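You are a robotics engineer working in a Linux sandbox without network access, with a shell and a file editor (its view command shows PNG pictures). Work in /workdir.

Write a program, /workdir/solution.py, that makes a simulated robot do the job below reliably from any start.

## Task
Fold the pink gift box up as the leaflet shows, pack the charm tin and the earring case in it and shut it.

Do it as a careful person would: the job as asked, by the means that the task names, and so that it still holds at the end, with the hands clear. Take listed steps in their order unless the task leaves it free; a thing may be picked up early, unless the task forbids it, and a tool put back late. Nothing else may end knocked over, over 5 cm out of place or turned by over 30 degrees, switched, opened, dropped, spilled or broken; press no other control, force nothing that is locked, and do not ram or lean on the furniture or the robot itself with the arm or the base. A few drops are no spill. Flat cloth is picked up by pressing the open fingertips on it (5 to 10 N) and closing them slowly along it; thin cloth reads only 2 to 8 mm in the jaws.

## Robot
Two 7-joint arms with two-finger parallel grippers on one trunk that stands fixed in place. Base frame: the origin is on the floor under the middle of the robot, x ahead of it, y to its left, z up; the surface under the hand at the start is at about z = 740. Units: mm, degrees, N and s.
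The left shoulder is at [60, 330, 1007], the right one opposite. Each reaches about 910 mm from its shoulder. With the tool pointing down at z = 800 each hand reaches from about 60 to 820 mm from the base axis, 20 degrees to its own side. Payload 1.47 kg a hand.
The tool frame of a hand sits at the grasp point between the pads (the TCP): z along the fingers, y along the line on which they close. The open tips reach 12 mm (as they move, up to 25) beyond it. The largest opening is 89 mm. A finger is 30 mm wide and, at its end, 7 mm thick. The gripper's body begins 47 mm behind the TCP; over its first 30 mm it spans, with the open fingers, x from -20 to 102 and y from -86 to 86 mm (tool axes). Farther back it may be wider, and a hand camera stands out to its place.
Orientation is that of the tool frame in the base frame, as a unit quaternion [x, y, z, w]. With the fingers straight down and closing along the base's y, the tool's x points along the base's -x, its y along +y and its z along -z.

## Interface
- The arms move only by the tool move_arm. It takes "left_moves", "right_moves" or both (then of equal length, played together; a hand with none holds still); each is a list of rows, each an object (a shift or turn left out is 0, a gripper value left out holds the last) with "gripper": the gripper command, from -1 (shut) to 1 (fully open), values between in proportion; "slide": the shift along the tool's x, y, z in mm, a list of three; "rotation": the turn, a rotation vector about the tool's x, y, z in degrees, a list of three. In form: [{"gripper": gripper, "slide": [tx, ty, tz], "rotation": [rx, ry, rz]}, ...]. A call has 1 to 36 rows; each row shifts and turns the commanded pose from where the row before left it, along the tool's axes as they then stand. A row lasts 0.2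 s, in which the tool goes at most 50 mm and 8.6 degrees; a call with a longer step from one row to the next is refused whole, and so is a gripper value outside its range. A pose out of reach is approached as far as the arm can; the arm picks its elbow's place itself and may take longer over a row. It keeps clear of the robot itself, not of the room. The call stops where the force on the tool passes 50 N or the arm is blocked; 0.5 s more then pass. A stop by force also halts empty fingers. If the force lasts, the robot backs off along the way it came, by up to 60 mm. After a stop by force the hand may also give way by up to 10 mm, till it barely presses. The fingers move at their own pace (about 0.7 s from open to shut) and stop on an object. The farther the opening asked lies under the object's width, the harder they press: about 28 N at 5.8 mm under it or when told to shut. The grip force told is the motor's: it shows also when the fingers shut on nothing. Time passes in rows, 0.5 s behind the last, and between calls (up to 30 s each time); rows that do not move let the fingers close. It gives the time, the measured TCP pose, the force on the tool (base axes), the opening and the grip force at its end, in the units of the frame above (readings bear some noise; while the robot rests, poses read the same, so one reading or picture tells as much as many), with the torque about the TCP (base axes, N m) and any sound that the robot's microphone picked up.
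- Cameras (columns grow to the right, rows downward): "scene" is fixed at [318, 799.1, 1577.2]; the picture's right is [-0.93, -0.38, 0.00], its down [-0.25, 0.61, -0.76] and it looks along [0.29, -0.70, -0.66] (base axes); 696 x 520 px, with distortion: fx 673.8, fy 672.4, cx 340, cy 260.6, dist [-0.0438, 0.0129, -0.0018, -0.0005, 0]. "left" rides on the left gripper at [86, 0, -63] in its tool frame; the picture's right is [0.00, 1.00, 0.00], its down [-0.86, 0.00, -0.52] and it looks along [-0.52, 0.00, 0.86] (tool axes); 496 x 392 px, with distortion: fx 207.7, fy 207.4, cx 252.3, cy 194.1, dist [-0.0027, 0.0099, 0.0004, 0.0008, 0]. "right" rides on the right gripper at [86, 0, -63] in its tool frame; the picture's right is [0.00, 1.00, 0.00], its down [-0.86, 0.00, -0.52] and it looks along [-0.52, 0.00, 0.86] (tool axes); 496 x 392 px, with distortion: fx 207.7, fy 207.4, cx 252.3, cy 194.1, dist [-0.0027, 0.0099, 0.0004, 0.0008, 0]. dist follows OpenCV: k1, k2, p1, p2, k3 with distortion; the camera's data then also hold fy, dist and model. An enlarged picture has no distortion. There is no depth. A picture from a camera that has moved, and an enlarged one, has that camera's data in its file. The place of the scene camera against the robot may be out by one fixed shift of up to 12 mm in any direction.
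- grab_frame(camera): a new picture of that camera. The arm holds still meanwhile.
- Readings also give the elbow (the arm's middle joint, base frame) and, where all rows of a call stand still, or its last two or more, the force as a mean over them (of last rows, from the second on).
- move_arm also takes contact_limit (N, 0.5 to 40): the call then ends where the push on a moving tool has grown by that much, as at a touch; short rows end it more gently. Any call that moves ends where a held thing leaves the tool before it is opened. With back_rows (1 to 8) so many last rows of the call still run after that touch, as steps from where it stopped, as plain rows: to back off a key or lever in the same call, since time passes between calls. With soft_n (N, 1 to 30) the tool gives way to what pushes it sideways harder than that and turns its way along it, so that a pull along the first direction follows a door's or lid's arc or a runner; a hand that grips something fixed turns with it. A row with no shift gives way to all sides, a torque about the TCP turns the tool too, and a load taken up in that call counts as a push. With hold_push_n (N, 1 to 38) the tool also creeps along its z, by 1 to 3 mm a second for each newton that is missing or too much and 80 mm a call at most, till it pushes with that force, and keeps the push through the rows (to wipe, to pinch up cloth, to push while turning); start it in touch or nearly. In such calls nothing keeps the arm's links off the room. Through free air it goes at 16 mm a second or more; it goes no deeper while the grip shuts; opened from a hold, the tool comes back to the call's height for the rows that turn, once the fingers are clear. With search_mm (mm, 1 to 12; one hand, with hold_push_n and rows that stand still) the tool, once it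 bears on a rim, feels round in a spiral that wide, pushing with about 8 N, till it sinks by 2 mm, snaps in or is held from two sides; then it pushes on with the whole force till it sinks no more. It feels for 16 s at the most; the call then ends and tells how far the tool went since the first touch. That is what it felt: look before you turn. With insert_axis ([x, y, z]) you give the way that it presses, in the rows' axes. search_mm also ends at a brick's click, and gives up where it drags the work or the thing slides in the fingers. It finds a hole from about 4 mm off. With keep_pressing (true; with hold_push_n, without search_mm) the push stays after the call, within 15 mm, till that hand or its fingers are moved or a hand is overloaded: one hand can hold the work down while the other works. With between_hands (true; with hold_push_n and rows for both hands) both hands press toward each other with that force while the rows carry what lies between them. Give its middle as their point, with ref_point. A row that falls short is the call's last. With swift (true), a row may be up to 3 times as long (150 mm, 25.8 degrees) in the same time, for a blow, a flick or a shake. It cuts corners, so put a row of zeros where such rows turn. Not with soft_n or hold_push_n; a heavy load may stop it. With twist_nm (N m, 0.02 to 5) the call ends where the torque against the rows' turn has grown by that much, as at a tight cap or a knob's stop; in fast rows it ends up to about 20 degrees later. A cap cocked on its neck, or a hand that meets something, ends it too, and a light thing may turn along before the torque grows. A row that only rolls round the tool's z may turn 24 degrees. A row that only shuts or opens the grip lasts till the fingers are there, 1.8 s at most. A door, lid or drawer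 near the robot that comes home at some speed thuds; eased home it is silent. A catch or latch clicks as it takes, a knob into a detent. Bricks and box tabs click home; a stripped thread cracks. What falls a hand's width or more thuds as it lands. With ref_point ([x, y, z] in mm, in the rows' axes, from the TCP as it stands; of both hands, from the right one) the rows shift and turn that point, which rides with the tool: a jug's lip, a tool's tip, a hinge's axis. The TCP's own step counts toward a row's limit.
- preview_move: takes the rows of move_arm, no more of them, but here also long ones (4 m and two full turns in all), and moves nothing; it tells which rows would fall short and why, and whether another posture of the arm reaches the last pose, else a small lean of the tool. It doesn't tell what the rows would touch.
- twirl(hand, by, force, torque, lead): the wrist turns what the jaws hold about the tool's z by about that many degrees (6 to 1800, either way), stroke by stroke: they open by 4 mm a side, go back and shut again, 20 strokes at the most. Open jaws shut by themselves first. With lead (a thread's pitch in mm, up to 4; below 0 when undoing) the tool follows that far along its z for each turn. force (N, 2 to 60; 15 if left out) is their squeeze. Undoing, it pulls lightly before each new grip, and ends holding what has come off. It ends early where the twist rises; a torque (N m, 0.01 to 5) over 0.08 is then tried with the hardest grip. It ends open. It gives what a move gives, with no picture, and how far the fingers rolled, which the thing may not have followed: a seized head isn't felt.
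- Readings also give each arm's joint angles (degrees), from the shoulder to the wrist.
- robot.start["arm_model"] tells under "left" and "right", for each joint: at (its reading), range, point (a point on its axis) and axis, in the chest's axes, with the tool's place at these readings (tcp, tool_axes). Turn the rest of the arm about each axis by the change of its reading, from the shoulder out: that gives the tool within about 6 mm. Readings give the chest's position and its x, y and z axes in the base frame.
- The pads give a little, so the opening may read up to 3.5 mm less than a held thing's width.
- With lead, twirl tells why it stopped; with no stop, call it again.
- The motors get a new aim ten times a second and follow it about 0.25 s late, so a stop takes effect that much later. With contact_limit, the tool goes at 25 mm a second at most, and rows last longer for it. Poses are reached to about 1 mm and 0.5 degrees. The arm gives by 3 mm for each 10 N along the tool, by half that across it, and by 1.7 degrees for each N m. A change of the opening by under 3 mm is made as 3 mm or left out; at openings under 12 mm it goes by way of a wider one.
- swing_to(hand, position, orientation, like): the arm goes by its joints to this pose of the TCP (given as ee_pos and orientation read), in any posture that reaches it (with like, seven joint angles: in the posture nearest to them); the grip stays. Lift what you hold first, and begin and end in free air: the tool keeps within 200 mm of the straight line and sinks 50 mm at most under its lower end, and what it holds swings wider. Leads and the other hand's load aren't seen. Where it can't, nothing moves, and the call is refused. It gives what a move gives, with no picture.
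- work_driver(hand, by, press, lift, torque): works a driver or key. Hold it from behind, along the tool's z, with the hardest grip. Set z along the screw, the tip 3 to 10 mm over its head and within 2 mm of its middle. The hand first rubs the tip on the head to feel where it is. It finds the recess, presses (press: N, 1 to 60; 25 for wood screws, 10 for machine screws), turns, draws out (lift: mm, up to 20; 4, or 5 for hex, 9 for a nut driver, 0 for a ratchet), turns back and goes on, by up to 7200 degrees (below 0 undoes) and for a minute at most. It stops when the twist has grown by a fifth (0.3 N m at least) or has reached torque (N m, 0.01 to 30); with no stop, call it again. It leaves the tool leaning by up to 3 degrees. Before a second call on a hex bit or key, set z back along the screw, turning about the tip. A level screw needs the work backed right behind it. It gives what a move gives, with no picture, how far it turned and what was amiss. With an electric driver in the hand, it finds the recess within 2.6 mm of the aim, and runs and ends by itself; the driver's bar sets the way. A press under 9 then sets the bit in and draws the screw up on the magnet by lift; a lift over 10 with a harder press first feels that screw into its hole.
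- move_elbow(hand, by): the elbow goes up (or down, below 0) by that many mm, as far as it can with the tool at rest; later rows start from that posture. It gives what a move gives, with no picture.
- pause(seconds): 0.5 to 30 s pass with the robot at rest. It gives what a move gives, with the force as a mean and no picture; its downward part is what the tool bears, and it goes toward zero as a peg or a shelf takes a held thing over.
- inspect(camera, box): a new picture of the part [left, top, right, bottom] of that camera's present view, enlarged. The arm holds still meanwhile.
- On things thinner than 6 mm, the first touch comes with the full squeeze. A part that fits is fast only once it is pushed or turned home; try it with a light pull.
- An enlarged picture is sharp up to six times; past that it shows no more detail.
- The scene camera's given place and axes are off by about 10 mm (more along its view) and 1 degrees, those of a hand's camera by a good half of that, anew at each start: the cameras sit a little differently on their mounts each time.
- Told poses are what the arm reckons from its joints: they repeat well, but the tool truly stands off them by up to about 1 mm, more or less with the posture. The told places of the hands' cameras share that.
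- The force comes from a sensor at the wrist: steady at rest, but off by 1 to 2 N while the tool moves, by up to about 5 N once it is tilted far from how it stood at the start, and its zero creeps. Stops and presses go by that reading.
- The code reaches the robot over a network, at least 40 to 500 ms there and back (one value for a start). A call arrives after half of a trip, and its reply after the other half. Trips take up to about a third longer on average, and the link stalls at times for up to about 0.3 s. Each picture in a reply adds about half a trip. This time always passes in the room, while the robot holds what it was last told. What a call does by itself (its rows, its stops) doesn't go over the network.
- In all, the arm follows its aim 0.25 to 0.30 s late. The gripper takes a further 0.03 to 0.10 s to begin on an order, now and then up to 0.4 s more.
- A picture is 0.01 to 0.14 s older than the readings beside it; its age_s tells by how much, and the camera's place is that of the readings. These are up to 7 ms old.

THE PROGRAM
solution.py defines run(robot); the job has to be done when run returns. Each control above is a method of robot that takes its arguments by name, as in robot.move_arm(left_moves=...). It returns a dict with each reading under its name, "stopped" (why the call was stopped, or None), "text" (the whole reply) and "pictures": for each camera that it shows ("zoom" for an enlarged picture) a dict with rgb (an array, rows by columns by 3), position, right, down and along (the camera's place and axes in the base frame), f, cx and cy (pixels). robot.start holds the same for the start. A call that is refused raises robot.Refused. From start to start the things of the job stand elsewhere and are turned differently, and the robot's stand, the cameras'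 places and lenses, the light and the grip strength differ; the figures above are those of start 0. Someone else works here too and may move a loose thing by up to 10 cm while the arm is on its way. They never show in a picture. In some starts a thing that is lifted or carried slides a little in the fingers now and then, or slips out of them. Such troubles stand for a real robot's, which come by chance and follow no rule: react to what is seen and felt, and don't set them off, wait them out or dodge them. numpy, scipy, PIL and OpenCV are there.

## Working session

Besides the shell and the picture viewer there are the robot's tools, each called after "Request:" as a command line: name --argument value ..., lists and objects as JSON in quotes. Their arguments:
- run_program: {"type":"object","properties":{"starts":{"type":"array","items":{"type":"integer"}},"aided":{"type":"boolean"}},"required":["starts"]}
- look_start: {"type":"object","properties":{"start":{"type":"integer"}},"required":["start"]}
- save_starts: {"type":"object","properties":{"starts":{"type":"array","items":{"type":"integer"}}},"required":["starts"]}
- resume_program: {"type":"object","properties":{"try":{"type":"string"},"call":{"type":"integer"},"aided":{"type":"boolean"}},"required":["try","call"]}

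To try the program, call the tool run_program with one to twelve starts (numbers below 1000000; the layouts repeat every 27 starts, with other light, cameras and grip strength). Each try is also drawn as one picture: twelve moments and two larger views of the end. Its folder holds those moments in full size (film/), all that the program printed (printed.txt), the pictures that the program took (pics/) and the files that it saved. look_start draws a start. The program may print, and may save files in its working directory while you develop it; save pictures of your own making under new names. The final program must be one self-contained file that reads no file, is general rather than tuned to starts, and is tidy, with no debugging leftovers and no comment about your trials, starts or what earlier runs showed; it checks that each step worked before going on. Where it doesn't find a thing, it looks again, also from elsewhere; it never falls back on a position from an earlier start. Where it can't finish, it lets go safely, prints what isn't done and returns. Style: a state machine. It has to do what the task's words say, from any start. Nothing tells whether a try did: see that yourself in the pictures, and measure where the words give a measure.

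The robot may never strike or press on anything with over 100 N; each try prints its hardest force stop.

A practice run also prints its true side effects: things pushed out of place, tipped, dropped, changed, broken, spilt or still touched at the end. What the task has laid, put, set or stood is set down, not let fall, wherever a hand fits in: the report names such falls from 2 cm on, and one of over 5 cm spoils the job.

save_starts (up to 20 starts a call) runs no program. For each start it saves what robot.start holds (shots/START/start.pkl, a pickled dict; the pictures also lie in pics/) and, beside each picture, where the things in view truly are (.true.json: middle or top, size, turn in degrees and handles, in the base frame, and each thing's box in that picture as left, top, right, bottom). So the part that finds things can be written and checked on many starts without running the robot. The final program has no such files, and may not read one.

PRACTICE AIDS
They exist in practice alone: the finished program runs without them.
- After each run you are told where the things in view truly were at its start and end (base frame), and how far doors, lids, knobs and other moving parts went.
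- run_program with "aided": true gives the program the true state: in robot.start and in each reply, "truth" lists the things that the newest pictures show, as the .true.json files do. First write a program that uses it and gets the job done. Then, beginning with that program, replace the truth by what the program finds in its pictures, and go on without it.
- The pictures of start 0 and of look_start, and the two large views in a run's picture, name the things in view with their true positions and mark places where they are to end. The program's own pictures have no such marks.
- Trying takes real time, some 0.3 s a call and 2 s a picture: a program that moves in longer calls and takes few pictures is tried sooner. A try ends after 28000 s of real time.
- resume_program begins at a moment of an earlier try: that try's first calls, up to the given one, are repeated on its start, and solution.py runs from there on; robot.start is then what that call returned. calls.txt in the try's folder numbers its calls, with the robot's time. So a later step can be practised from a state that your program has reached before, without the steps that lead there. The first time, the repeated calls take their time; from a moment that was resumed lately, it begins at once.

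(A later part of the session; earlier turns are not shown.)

```bash
mkdir -p /workdir/src /workdir/data; cd /workdir; cat > src/a_head.py <<'EOF'
"""Fold the pink gift box, pack the charm tin and the earring case, and shut it.

The job is a state machine (class Job). Each state looks at the box with a hand camera, does one
step of the leaflet, and checks the result before it names the next state.

Box frame: origin under the middle of the base, +x to the right side wall, +y to the lid, z up.
Units are mm, degrees and N.
"""
import re
from collections import namedtuple

import cv2
import numpy as np
from scipy.spatial.transform import Rotation

X, Y, Z = np.eye(3)
TABLE = 740.0
LEFT, RIGHT = 'left', 'right'
HANDS = (LEFT, RIGHT)
OTHER = {LEFT: RIGHT, RIGHT: LEFT}
SHOULDER = {LEFT: np.array([60.0, 330.0, 1007.0]), RIGHT: np.array([60.0, -330.0, 1007.0])}
OUTWARD = {LEFT: Y, RIGHT: -Y}


class Trouble(Exception):
    """A step did not go as it should."""


# ---------------------------------------------------------------------------------- geometry

def unit(v):
    return np.asarray(v, float) / np.linalg.norm(v)


def cos_sin(angle):
    return np.array([np.cos(np.radians(angle)), np.sin(np.radians(angle))])


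def turn_about(axis, angle):
    return Rotation.from_rotvec(unit(axis) * np.radians(angle)).as_matrix()


def turn_z(angle):
    c, s = cos_sin(angle)
    return np.array([[c, -s, 0], [s, c, 0], [0, 0, 1]])


def wrap(angle):
    return (angle + 180) % 360 - 180


def bearing(v):
    return np.degrees(np.arctan2(v[1], v[0]))


def level(v):
    return np.array([v[0], v[1], 0.0])


def downward(camera, lean=(0, 0)):
    """Tool axes: fingers down, camera toward `camera`, hand leaning by `lean` (degrees in x, y)."""
    x = unit(level(camera))
    axes = np.column_stack([x, np.cross(-Z, x), -Z])
    angle = np.hypot(lean[0], lean[1])
    return turn_about(np.cross(Z, level(lean)), angle) @ axes if angle else axes

EOF
cat > src/b_arms.py <<'EOF'

# -------------------------------------------------------------------------------------- arms

SHUT, WIDE = 0.0, 88.7
WRIST_BEHIND_TCP = 247.0
Pose = namedtuple('Pose', 'p axes opening', defaults=(None, None, None))
STILL = [Pose()]


def finger_reach(opening):
    """How far the fingertips stand beyond the TCP."""
    return np.interp(opening, [0, 20, 40, 60, 75, WIDE], [24.5, 25.2, 23.9, 20.8, 16.9, 12])


def wrist_distance(hand, pose):
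    return np.linalg.norm(pose.p - pose.axes[:, 2] * WRIST_BEHIND_TCP - SHOULDER[hand])


def elbow_up_joints(model, chest, pose):
    """Joint angles for a pose, with the elbow over the line from the shoulder to the wrist."""
    at, limits = np.radians(model['at']), np.radians(model['range'])
    points, axes = np.array(model['point']) + chest, np.array(model['axis'])

    def forward(q):
        turn, shift, joints = np.eye(3), np.zeros(3), []
        for point, axis, change in zip(points, axes, q - at):
            joints.append((turn @ point + shift, turn @ axis))
            own = Rotation.from_rotvec(axis * change).as_matrix()
            shift, turn = shift + turn @ (point - own @ point), turn @ own
        return turn @ (model['tcp'] + chest) + shift, turn @ np.array(model['tool_axes']).T, joints

    heading = np.radians(bearing(pose.p - points[0])) * axes[0][2]
    q = np.array([heading, 0.3, 0, 1.8, 0, 1.1, 0])
    for _ in range(100):
        p, tool, joints = forward(q)
        error = np.r_[(pose.p - p) / 300, Rotation.from_matrix(pose.axes @ tool.T).as_rotvec()]
        slope = np.array([np.r_[np.cross(axis, p - point) / 300, axis] for point, axis in joints]).T
        slope[:, 2] = 0
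        change = slope.T @ np.linalg.solve(slope @ slope.T + 1e-4 * np.eye(6), error)
        q = np.clip(q + change / max(1, np.abs(change).max() / 0.4), *limits.T)
    return np.degrees(q).tolist()


class Arms:
    """Moves the hands through poses in the base frame and keeps the newest readings."""

    def __init__(self, robot):
        self.robot = robot
        self.reading = robot.start
        self.aim = {hand: self.pose(hand) for hand in HANDS}
        self.clicks = 0

    def pose(self, hand):
        axes = Rotation.from_quat(self.reading[hand + '_orientation']).as_matrix()
        return Pose(np.array(self.reading[hand + '_ee_pos'], float), axes)

    def width(self, hand):
        return self.reading[hand + '_width']

    def force(self, hand):
        return np.array(self.reading.get(hand + '_mean force', self.reading[hand + '_ft_force']))

    def tip(self, hand):
        p, axes, _ = self.pose(hand)
        return p + axes[:, 2] * finger_reach(self.width(hand))

    def settle(self, hand):
        """Take the measured pose for the commanded one; the hand must bear no load."""
        self.aim[hand] = self.pose(hand)

    def _call(self, control, **arguments):
        self.reading = getattr(self.robot, control)(**arguments)
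        for heard in re.findall(r'heard:.*', self.reading['text']):
            self.clicks += heard.count('click')
        return self.reading

    def _interpolate(self, paths, step):
        """Each hand's poses row by row, with no row longer than `step` or the turn limit."""
        rows = {hand: [self.aim[hand]] for hand in paths}
        for i in range(max(map(len, paths.values()))):
            legs, count = {}, 1
            for hand, path in paths.items():
                start, goal = rows[hand][-1], path[min(i, len(path) - 1)]
                shift = np.zeros(3) if goal.p is None else goal.p - start.p
                end_axes = start.axes if goal.axes is None else goal.axes
                turn = Rotation.from_matrix(start.axes.T @ end_axes).as_rotvec()
                legs[hand] = start, shift, turn, goal.opening
                count = max(count, np.linalg.norm(shift) / step, np.degrees(np.linalg.norm(turn)) / 8)
            for hand, (start, shift, turn, opening) in legs.items():
                for part in np.linspace(0, 1, int(np.ceil(count)) + 1)[1:]:
                    axes = start.axes @ Rotation.from_rotvec(turn * part).as_matrix()
                    rows[hand].append(Pose(start.p + shift * part, axes, opening))
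        return rows

    @staticmethod
    def _row(start, end):
        row = {'slide': (start.axes.T @ (end.p - start.p)).tolist(),
               'rotation': Rotation.from_matrix(start.axes.T @ end.axes).as_rotvec(degrees=True).tolist()}
        if end.opening is not None:
            row['gripper'] = float(np.clip(2 * end.opening / WIDE - 1, -1, 1))
        return row

    def move_both(self, paths, step=40, touch=None, carrying=False):
        """Follow the paths. False if a touch of `touch` N, or the loss of a load, ended them."""
        rows = self._interpolate(paths, step)
        options = {'contact_limit': touch} if touch else {}
        while (count := min(36, len(next(iter(rows.values()))) - 1)) > 0:
            moves = {hand + '_moves': [self._row(*poses[i:i + 2]) for i in range(count)]
                     for hand, poses in rows.items()}
            reply = self._call('move_arm', **moves, **options)
            stop, short = reply['stopped'], 'out of reach' in reply['text']
            if not stop and not short:
                rows = {hand: poses[count:] for hand, poses in rows.items()}
                self.aim.update({hand: Pose(*poses[0][:2]) for hand, poses in rows.items()})
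                continue
            for hand in rows:
                self.settle(hand)
            if short:
                raise Trouble('a pose is out of reach')
            if 'left the tool' in stop and not carrying:
                done = re.search(r'row (\d+)', stop)
                done = int(done.group(1)) if done else count
                rest = {hand: poses[done:] for hand, poses in rows.items()}
                return self.move_both(rest, step, touch)
            if 'left the tool' in stop or (touch and 'passed its limit' not in stop):
                return False
            raise Trouble('the arm was stopped: ' + stop)
        return True

    def move(self, hand, path, **options):
        return self.move_both({hand: path}, **options)

    def shift(self, hand, by, **options):
        return self.move(hand, [Pose(self.aim[hand].p + by)] + STILL * 2, **options)

    def grip(self, hand, opening):
        return self.move(hand, [Pose(opening=opening)] * 3)

    def travel(self, hand, goal, height):
        """Go up, across with the fingertips at least `height` over the table, and stay that high."""
        def lifted(pose):
            tip = pose.p + pose.axes[:, 2] * finger_reach(SHUT)
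            return pose.p + Z * max(0, TABLE + height - tip[2])

        def roll(pose):
            return wrap(bearing(pose.axes[:, 0]) - bearing(pose.p - SHOULDER[hand]))

        start = self.aim[hand]
        path = [Pose(lifted(start))]
        turn = roll(goal) - roll(start)
        if abs(turn) > 120:
            path.append(Pose((lifted(start) + lifted(goal)) / 2, turn_z(turn / 2) @ start.axes))
        self.move(hand, path + [Pose(lifted(goal), goal.axes, goal.opening)])

    def swing(self, hand, goal):
        """Go by the joints to a pose in free air, in the elbow-up posture."""
        start = self.robot.start
        like = elbow_up_joints(start['arm_model'][hand], np.array(start['chest position']), goal)
        reply = self._call('swing_to', hand=hand, position=goal.p.tolist(), like=like,
                           orientation=Rotation.from_matrix(goal.axes).as_quat().tolist())
        self.settle(hand)
        if reply['stopped']:
            raise Trouble('the arm was stopped: ' + reply['stopped'])

    def picture(self, hand):
        return self._call('grab_frame', camera=hand)['pictures'][hand]

EOF
cat > solution.py <<'EOF'
exec(open('/workdir/src/a_head.py').read()); exec(open('/workdir/src/b_arms.py').read())
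import pickle,os
CAM=np.array([86,0,-63.])
def view(hand,C,cam,lean):
    for l in np.arange(lean,40,3):
        R=downward(cam,(-l,0)); q=Pose(C-R@CAM,R,SHUT)
        if wrist_distance(hand,q)<620: break
    return q
def run(robot):
    a=Arms(robot); T=[t for t in robot.start['truth'] if t['name']=='pink gift box'][0]
    c=np.array(T['centre'])+turn_z(T['yaw'])@[0,45,0]; c[2]=TABLE
    rest={h:Pose(np.array([430,0,1040.])+OUTWARD[h]*380,downward(X),SHUT) for h in HANDS}
    for h in HANDS: a.swing(h,rest[h]); print(a.reading[h+'_joint angles'])
    out=[]
    for h in HANDS:
        o=OUTWARD[h]; cc=c+o*max(0,-80-c@o)
        for C,cam,lean in((cc+X*50+o*70+Z*320,X,18),(cc+o*130+Z*320,o,0),(cc-o*60+Z*320,-o,0)):
            a.travel(h,view(h,C,cam,lean),100); a.move(h,[view(h,C,cam,lean)]+STILL)
            p=a.picture(h); out.append((h,p,a.pose(h)[:2],a.reading.get('truth')))
        if h=='right' and os.path.exists('/workdir/data/zoom'):
            for y in(-110,30,200):
                C=np.array(T['centre'])+turn_z(T['yaw'])@[60,y,0]+X*20+Z*190
                a.travel(h,view(h,C,X,18),60); a.move(h,[view(h,C,X,18)]+STILL); out.append((h,a.picture(h),a.pose(h)[:2],None))
                for b in([110,40,250,150],[250,40,390,150],[110,145,250,255],[250,145,390,255]):
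                    out.append((h,robot.inspect(camera=h,box=b)['pictures']['zoom'],a.pose(h)[:2],None))
        a.travel(h,rest[h],100)
    n=len(os.listdir('/workdir/data')); pickle.dump(out,open(f'/workdir/data/cal{n}.pkl','wb')); print(n,T)
EOF
touch data/zoom
```

```text
(no output)
```

Request:
run_program --starts '[21]' --aided true

```text
start 21: the program crashed; ended at 11 s after 5 calls; force stops 0; side effects: none; picture: runs/041_start21/film.png
truly, at the start (base frame, mm): pink gift box middle [529.0, 27.0, 741.0], turned -97.0 degrees; charm tin middle [531.0, 275.0, 748.0], turned 51.0 degrees; pink gift box inside top [531.0, 27.0, 743.0], turned -97.0 degrees; earring case middle [484.0, -339.0, 748.0], turned -147.0 degrees; pink gift box left front ear middle [451.0, 144.0, 741.0], turned to -0.0 degrees (shut 90.0, open 0.0); pink gift box right front ear middle [424.0, -68.0, 741.0], turned to -0.0 degrees (shut 90.0, open 0.0); pink gift box left side middle [543.0, 133.0, 741.0], turned to -0.0 degrees (shut 90.0, open 0.0); pink gift box wall top middle [409.0, 42.0, 741.0], turned to -0.0 degrees (shut 90.0, open 0.0); pink gift box right side middle [516.0, -80.0, 741.0], turned to -0.0 degrees (shut 90.0, open 0.0); pink gift box front wall middle [438.0, 38.0, 741.0], turned to -0.0 degrees (shut 90.0, open 0.0); pink gift box inner wall middle [381.0, 45.0, 741.0], turned to -0.0 degrees (shut 90.0, open 0.0); pink gift box right back ear middle [607.0, -91.0, 741.0], turned to 0.0 degrees (shut 90.0, open 0.0); pink gift box left back ear middle [634.0, 121.0, 741.0], turned to 0.0 degrees (shut 90.0, open 0.0); pink gift box back wall middle [621.0, 15.0, 741.0], turned to -0.0 degrees (shut 90.0, open 0.0); pink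 gift box right lid wing middle [698.0, -91.0, 741.0], turned to 0.0 degrees (shut 90.0, open 0.0); pink gift box left lid wing middle [722.0, 99.0, 741.0], turned to 0.0 degrees (shut 90.0, open 0.0)
truly, at the end (base frame, mm): pink gift box middle [529.0, 27.0, 741.0], turned -97.0 degrees; charm tin middle [531.0, 275.0, 748.0], turned 51.0 degrees; pink gift box inside top [531.0, 27.0, 743.0], turned -97.0 degrees; earring case middle [484.0, -339.0, 748.0], turned -147.0 degrees; pink gift box left side middle [543.0, 133.0, 741.0], turned to -0.0 degrees (shut 90.0, open 0.0); pink gift box left back ear middle [634.0, 121.0, 741.0], turned to 0.0 degrees (shut 90.0, open 0.0); pink gift box back wall middle [621.0, 15.0, 741.0], turned to -0.0 degrees (shut 90.0, open 0.0); pink gift box left front ear middle [451.0, 144.0, 741.0], turned to -0.0 degrees (shut 90.0, open 0.0); pink gift box front wall middle [438.0, 38.0, 741.0], turned to -0.0 degrees (shut 90.0, open 0.0); pink gift box wall top middle [409.0, 42.0, 741.0], turned to -0.0 degrees (shut 90.0, open 0.0); pink gift box left lid wing middle [722.0, 99.0, 741.0], turned to 0.0 degrees (shut 90.0, open 0.0); pink gift box lid middle [707.0, 4.0, 741.0], turned to -0.0 degrees (shut 90.0, open 0.0); pink gift box right side middle [516.0, -80.0, 741.0], turned to -0.0 degrees (shut 90.0, open 0.0); pink gift box inner wall middle [381.0, 45.0, 741.0], turned to -0.0 degrees (shut 90.0, open 0.0); pink gift box right back ear middle [607.0, -91.0, 741.0], turned to 0.0 degrees (shut 90.0, open 0.0); pink gift box right front ear middle [424.0, -68.0, 741.0], turned to -0.0 degrees (shut 90.0, open 0.0)
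truly, parts that move: pink gift box left front ear turns from 90 (shut) to 0 (open) degrees: -0 at the start, -0 to -0 on the way, -0 at the end; pink gift box right front ear turns from 90 (shut) to 0 (open) degrees: -0 at the start, -0 to -0 on the way, -0 at the end; pink gift box left side turns from 90 (shut) to 0 (open) degrees: -0 at the start, -0 to -0 on the way, -0 at the end; pink gift box wall top turns from 90 (shut) to 0 (open) degrees: -0 at the start, -0 to -0 on the way, -0 at the end; pink gift box right side turns from 90 (shut) to 0 (open) degrees: -0 at the start, -0 to -0 on the way, -0 at the end; pink gift box front wall turns from 90 (shut) to 0 (open) degrees: -0 at the start, -0 to -0 on the way, -0 at the end; pink gift box inner wall turns from 90 (shut) to 0 (open) degrees: -0 at the start, -0 to -0 on the way, -0 at the end; pink gift box right back ear turns from 90 (shut) to 0 (open) degrees: 0 at the start, 0 to 0 on the way, 0 at the end
[-6.5, -20.5, -0.9, 125.4, -0.5, 75.1, -7.1]
[-7.2, -20.5, -0.4, 125.4, -0.1, 75.1, -7.5]
Traceback (most recent call last):
  File "solution.py", line 19, in run
    p=a.picture(h); out.append((h,p,a.pose(h)[:2],a.reading.get('truth')))
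                                    ~~~~~~^^^
  File "<string>", line 54, in pose
KeyError: 'left_orientation'
```

```bash
cd /workdir; ls; cat src/a_head.py; cat src/b_arms.py; cat solution.py
```

```text
__pycache__
data
kin.py
lib.py
my
pics
rect.py
runs
shots
solution.py
src
start0
steps.py
"""Fold the pink gift box, pack the charm tin and the earring case, and shut it.

The job is a state machine (class Job). Each state looks at the box with a hand camera, does one
step of the leaflet, and checks the result before it names the next state.

Box frame: origin under the middle of the base, +x to the right side wall, +y to the lid, z up.
Units are mm, degrees and N.
"""
import re
from collections import namedtuple

import cv2
import numpy as np
from scipy.spatial.transform import Rotation

X, Y, Z = np.eye(3)
TABLE = 740.0
LEFT, RIGHT = 'left', 'right'
HANDS = (LEFT, RIGHT)
OTHER = {LEFT: RIGHT, RIGHT: LEFT}
SHOULDER = {LEFT: np.array([60.0, 330.0, 1007.0]), RIGHT: np.array([60.0, -330.0, 1007.0])}
OUTWARD = {LEFT: Y, RIGHT: -Y}


class Trouble(Exception):
    """A step did not go as it should."""


# ---------------------------------------------------------------------------------- geometry

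def unit(v):
    return np.asarray(v, float) / np.linalg.norm(v)


def cos_sin(angle):
    return np.array([np.cos(np.radians(angle)), np.sin(np.radians(angle))])


def turn_about(axis, angle):
    return Rotation.from_rotvec(unit(axis) * np.radians(angle)).as_matrix()


def turn_z(angle):
    c, s = cos_sin(angle)
    return np.array([[c, -s, 0], [s, c, 0], [0, 0, 1]])


def wrap(angle):
    return (angle + 180) % 360 - 180


def bearing(v):
    return np.degrees(np.arctan2(v[1], v[0]))


def level(v):
    return np.array([v[0], v[1], 0.0])


def downward(camera, lean=(0, 0)):
    """Tool axes: fingers down, camera toward `camera`, hand leaning by `lean` (degrees in x, y)."""
    x = unit(level(camera))
    axes = np.column_stack([x, np.cross(-Z, x), -Z])
    angle = np.hypot(lean[0], lean[1])
    return turn_about(np.cross(Z, level(lean)), angle) @ axes if angle else axes


# -------------------------------------------------------------------------------------- arms

SHUT, WIDE = 0.0, 88.7
WRIST_BEHIND_TCP = 247.0
Pose = namedtuple('Pose', 'p axes opening', defaults=(None, None, None))
STILL = [Pose()]


def finger_reach(opening):
    """How far the fingertips stand beyond the TCP."""
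    return np.interp(opening, [0, 20, 40, 60, 75, WIDE], [24.5, 25.2, 23.9, 20.8, 16.9, 12])


def wrist_distance(hand, pose):
    return np.linalg.norm(pose.p - pose.axes[:, 2] * WRIST_BEHIND_TCP - SHOULDER[hand])


def elbow_up_joints(model, chest, pose):
    """Joint angles for a pose, with the elbow over the line from the shoulder to the wrist."""
    at, limits = np.radians(model['at']), np.radians(model['range'])
    points, axes = np.array(model['point']) + chest, np.array(model['axis'])

    def forward(q):
        turn, shift, joints = np.eye(3), np.zeros(3), []
        for point, axis, change in zip(points, axes, q - at):
            joints.append((turn @ point + shift, turn @ axis))
            own = Rotation.from_rotvec(axis * change).as_matrix()
            shift, turn = shift + turn @ (point - own @ point), turn @ own
        return turn @ (model['tcp'] + chest) + shift, turn @ np.array(model['tool_axes']).T, joints

    heading = np.radians(bearing(pose.p - points[0])) * axes[0][2]
    q = np.array([heading, 0.3, 0, 1.8, 0, 1.1, 0])
    for _ in range(100):
        p, tool, joints = forward(q)
        error = np.r_[(pose.p - p) / 300, Rotation.from_matrix(pose.axes @ tool.T).as_rotvec()]
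        slope = np.array([np.r_[np.cross(axis, p - point) / 300, axis] for point, axis in joints]).T
        slope[:, 2] = 0
        change = slope.T @ np.linalg.solve(slope @ slope.T + 1e-4 * np.eye(6), error)
        q = np.clip(q + change / max(1, np.abs(change).max() / 0.4), *limits.T)
    return np.degrees(q).tolist()


class Arms:
    """Moves the hands through poses in the base frame and keeps the newest readings."""

    def __init__(self, robot):
        self.robot = robot
        self.reading = robot.start
        self.aim = {hand: self.pose(hand) for hand in HANDS}
        self.clicks = 0

    def pose(self, hand):
        axes = Rotation.from_quat(self.reading[hand + '_orientation']).as_matrix()
        return Pose(np.array(self.reading[hand + '_ee_pos'], float), axes)

    def width(self, hand):
        return self.reading[hand + '_width']

    def force(self, hand):
        return np.array(self.reading.get(hand + '_mean force', self.reading[hand + '_ft_force']))

    def tip(self, hand):
        p, axes, _ = self.pose(hand)
        return p + axes[:, 2] * finger_reach(self.width(hand))

    def settle(self, hand):
        """Take the measured pose for the commanded one; the hand must bear no load."""
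        self.aim[hand] = self.pose(hand)

    def _call(self, control, **arguments):
        self.reading = getattr(self.robot, control)(**arguments)
        for heard in re.findall(r'heard:.*', self.reading['text']):
            self.clicks += heard.count('click')
        return self.reading

    def _interpolate(self, paths, step):
        """Each hand's poses row by row, with no row longer than `step` or the turn limit."""
        rows = {hand: [self.aim[hand]] for hand in paths}
        for i in range(max(map(len, paths.values()))):
            legs, count = {}, 1
            for hand, path in paths.items():
                start, goal = rows[hand][-1], path[min(i, len(path) - 1)]
                shift = np.zeros(3) if goal.p is None else goal.p - start.p
                end_axes = start.axes if goal.axes is None else goal.axes
                turn = Rotation.from_matrix(start.axes.T @ end_axes).as_rotvec()
                legs[hand] = start, shift, turn, goal.opening
                count = max(count, np.linalg.norm(shift) / step, np.degrees(np.linalg.norm(turn)) / 8)
            for hand, (start, shift, turn, opening) in legs.items():
                for part in np.linspace(0, 1, int(np.ceil(count)) + 1)[1:]:
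                    axes = start.axes @ Rotation.from_rotvec(turn * part).as_matrix()
                    rows[hand].append(Pose(start.p + shift * part, axes, opening))
        return rows

    @staticmethod
    def _row(start, end):
        row = {'slide': (start.axes.T @ (end.p - start.p)).tolist(),
               'rotation': Rotation.from_matrix(start.axes.T @ end.axes).as_rotvec(degrees=True).tolist()}
        if end.opening is not None:
            row['gripper'] = float(np.clip(2 * end.opening / WIDE - 1, -1, 1))
        return row

    def move_both(self, paths, step=40, touch=None, carrying=False):
        """Follow the paths. False if a touch of `touch` N, or the loss of a load, ended them."""
        rows = self._interpolate(paths, step)
        options = {'contact_limit': touch} if touch else {}
        while (count := min(36, len(next(iter(rows.values()))) - 1)) > 0:
            moves = {hand + '_moves': [self._row(*poses[i:i + 2]) for i in range(count)]
                     for hand, poses in rows.items()}
            reply = self._call('move_arm', **moves, **options)
            stop, short = reply['stopped'], 'out of reach' in reply['text']
            if not stop and not short:
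                rows = {hand: poses[count:] for hand, poses in rows.items()}
                self.aim.update({hand: Pose(*poses[0][:2]) for hand, poses in rows.items()})
                continue
            for hand in rows:
                self.settle(hand)
            if short:
                raise Trouble('a pose is out of reach')
            if 'left the tool' in stop and not carrying:
                done = re.search(r'row (\d+)', stop)
                done = int(done.group(1)) if done else count
                rest = {hand: poses[done:] for hand, poses in rows.items()}
                return self.move_both(rest, step, touch)
            if 'left the tool' in stop or (touch and 'passed its limit' not in stop):
                return False
            raise Trouble('the arm was stopped: ' + stop)
        return True

    def move(self, hand, path, **options):
        return self.move_both({hand: path}, **options)

    def shift(self, hand, by, **options):
        return self.move(hand, [Pose(self.aim[hand].p + by)] + STILL * 2, **options)

    def grip(self, hand, opening):
        return self.move(hand, [Pose(opening=opening)] * 3)

    def travel(self, hand, goal, height):
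        """Go up, across with the fingertips at least `height` over the table, and stay that high."""
        def lifted(pose):
            tip = pose.p + pose.axes[:, 2] * finger_reach(SHUT)
            return pose.p + Z * max(0, TABLE + height - tip[2])

        def roll(pose):
            return wrap(bearing(pose.axes[:, 0]) - bearing(pose.p - SHOULDER[hand]))

        start = self.aim[hand]
        path = [Pose(lifted(start))]
        turn = roll(goal) - roll(start)
        if abs(turn) > 120:
            path.append(Pose((lifted(start) + lifted(goal)) / 2, turn_z(turn / 2) @ start.axes))
        self.move(hand, path + [Pose(lifted(goal), goal.axes, goal.opening)])

    def swing(self, hand, goal):
        """Go by the joints to a pose in free air, in the elbow-up posture."""
        start = self.robot.start
        like = elbow_up_joints(start['arm_model'][hand], np.array(start['chest position']), goal)
        reply = self._call('swing_to', hand=hand, position=goal.p.tolist(), like=like,
                           orientation=Rotation.from_matrix(goal.axes).as_quat().tolist())
        self.settle(hand)
        if reply['stopped']:
            raise Trouble('the arm was stopped: ' + reply['stopped'])

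    def picture(self, hand):
        return self._call('grab_frame', camera=hand)['pictures'][hand]

exec(open('/workdir/src/a_head.py').read()); exec(open('/workdir/src/b_arms.py').read())
import pickle,os
CAM=np.array([86,0,-63.])
def view(hand,C,cam,lean):
    for l in np.arange(lean,40,3):
        R=downward(cam,(-l,0)); q=Pose(C-R@CAM,R,SHUT)
        if wrist_distance(hand,q)<620: break
    return q
def run(robot):
    a=Arms(robot); T=[t for t in robot.start['truth'] if t['name']=='pink gift box'][0]
    c=np.array(T['centre'])+turn_z(T['yaw'])@[0,45,0]; c[2]=TABLE
    rest={h:Pose(np.array([430,0,1040.])+OUTWARD[h]*380,downward(X),SHUT) for h in HANDS}
    for h in HANDS: a.swing(h,rest[h]); print(a.reading[h+'_joint angles'])
    out=[]
    for h in HANDS:
        o=OUTWARD[h]; cc=c+o*max(0,-80-c@o)
        for C,cam,lean in((cc+X*50+o*70+Z*320,X,18),(cc+o*130+Z*320,o,0),(cc-o*60+Z*320,-o,0)):
            a.travel(h,view(h,C,cam,lean),100); a.move(h,[view(h,C,cam,lean)]+STILL)
            p=a.picture(h); out.append((h,p,a.pose(h)[:2],a.reading.get('truth')))
        if h=='right' and os.path.exists('/workdir/data/zoom'):
            for y in(-110,30,200):
                C=np.array(T['centre'])+turn_z(T['yaw'])@[60,y,0]+X*20+Z*190
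                a.travel(h,view(h,C,X,18),60); a.move(h,[view(h,C,X,18)]+STILL); out.append((h,a.picture(h),a.pose(h)[:2],None))
                for b in([110,40,250,150],[250,40,390,150],[110,145,250,255],[250,145,390,255]):
                    out.append((h,robot.inspect(camera=h,box=b)['pictures']['zoom'],a.pose(h)[:2],None))
        a.travel(h,rest[h],100)
    n=len(os.listdir('/workdir/data')); pickle.dump(out,open(f'/workdir/data/cal{n}.pkl','wb')); print(n,T)
```

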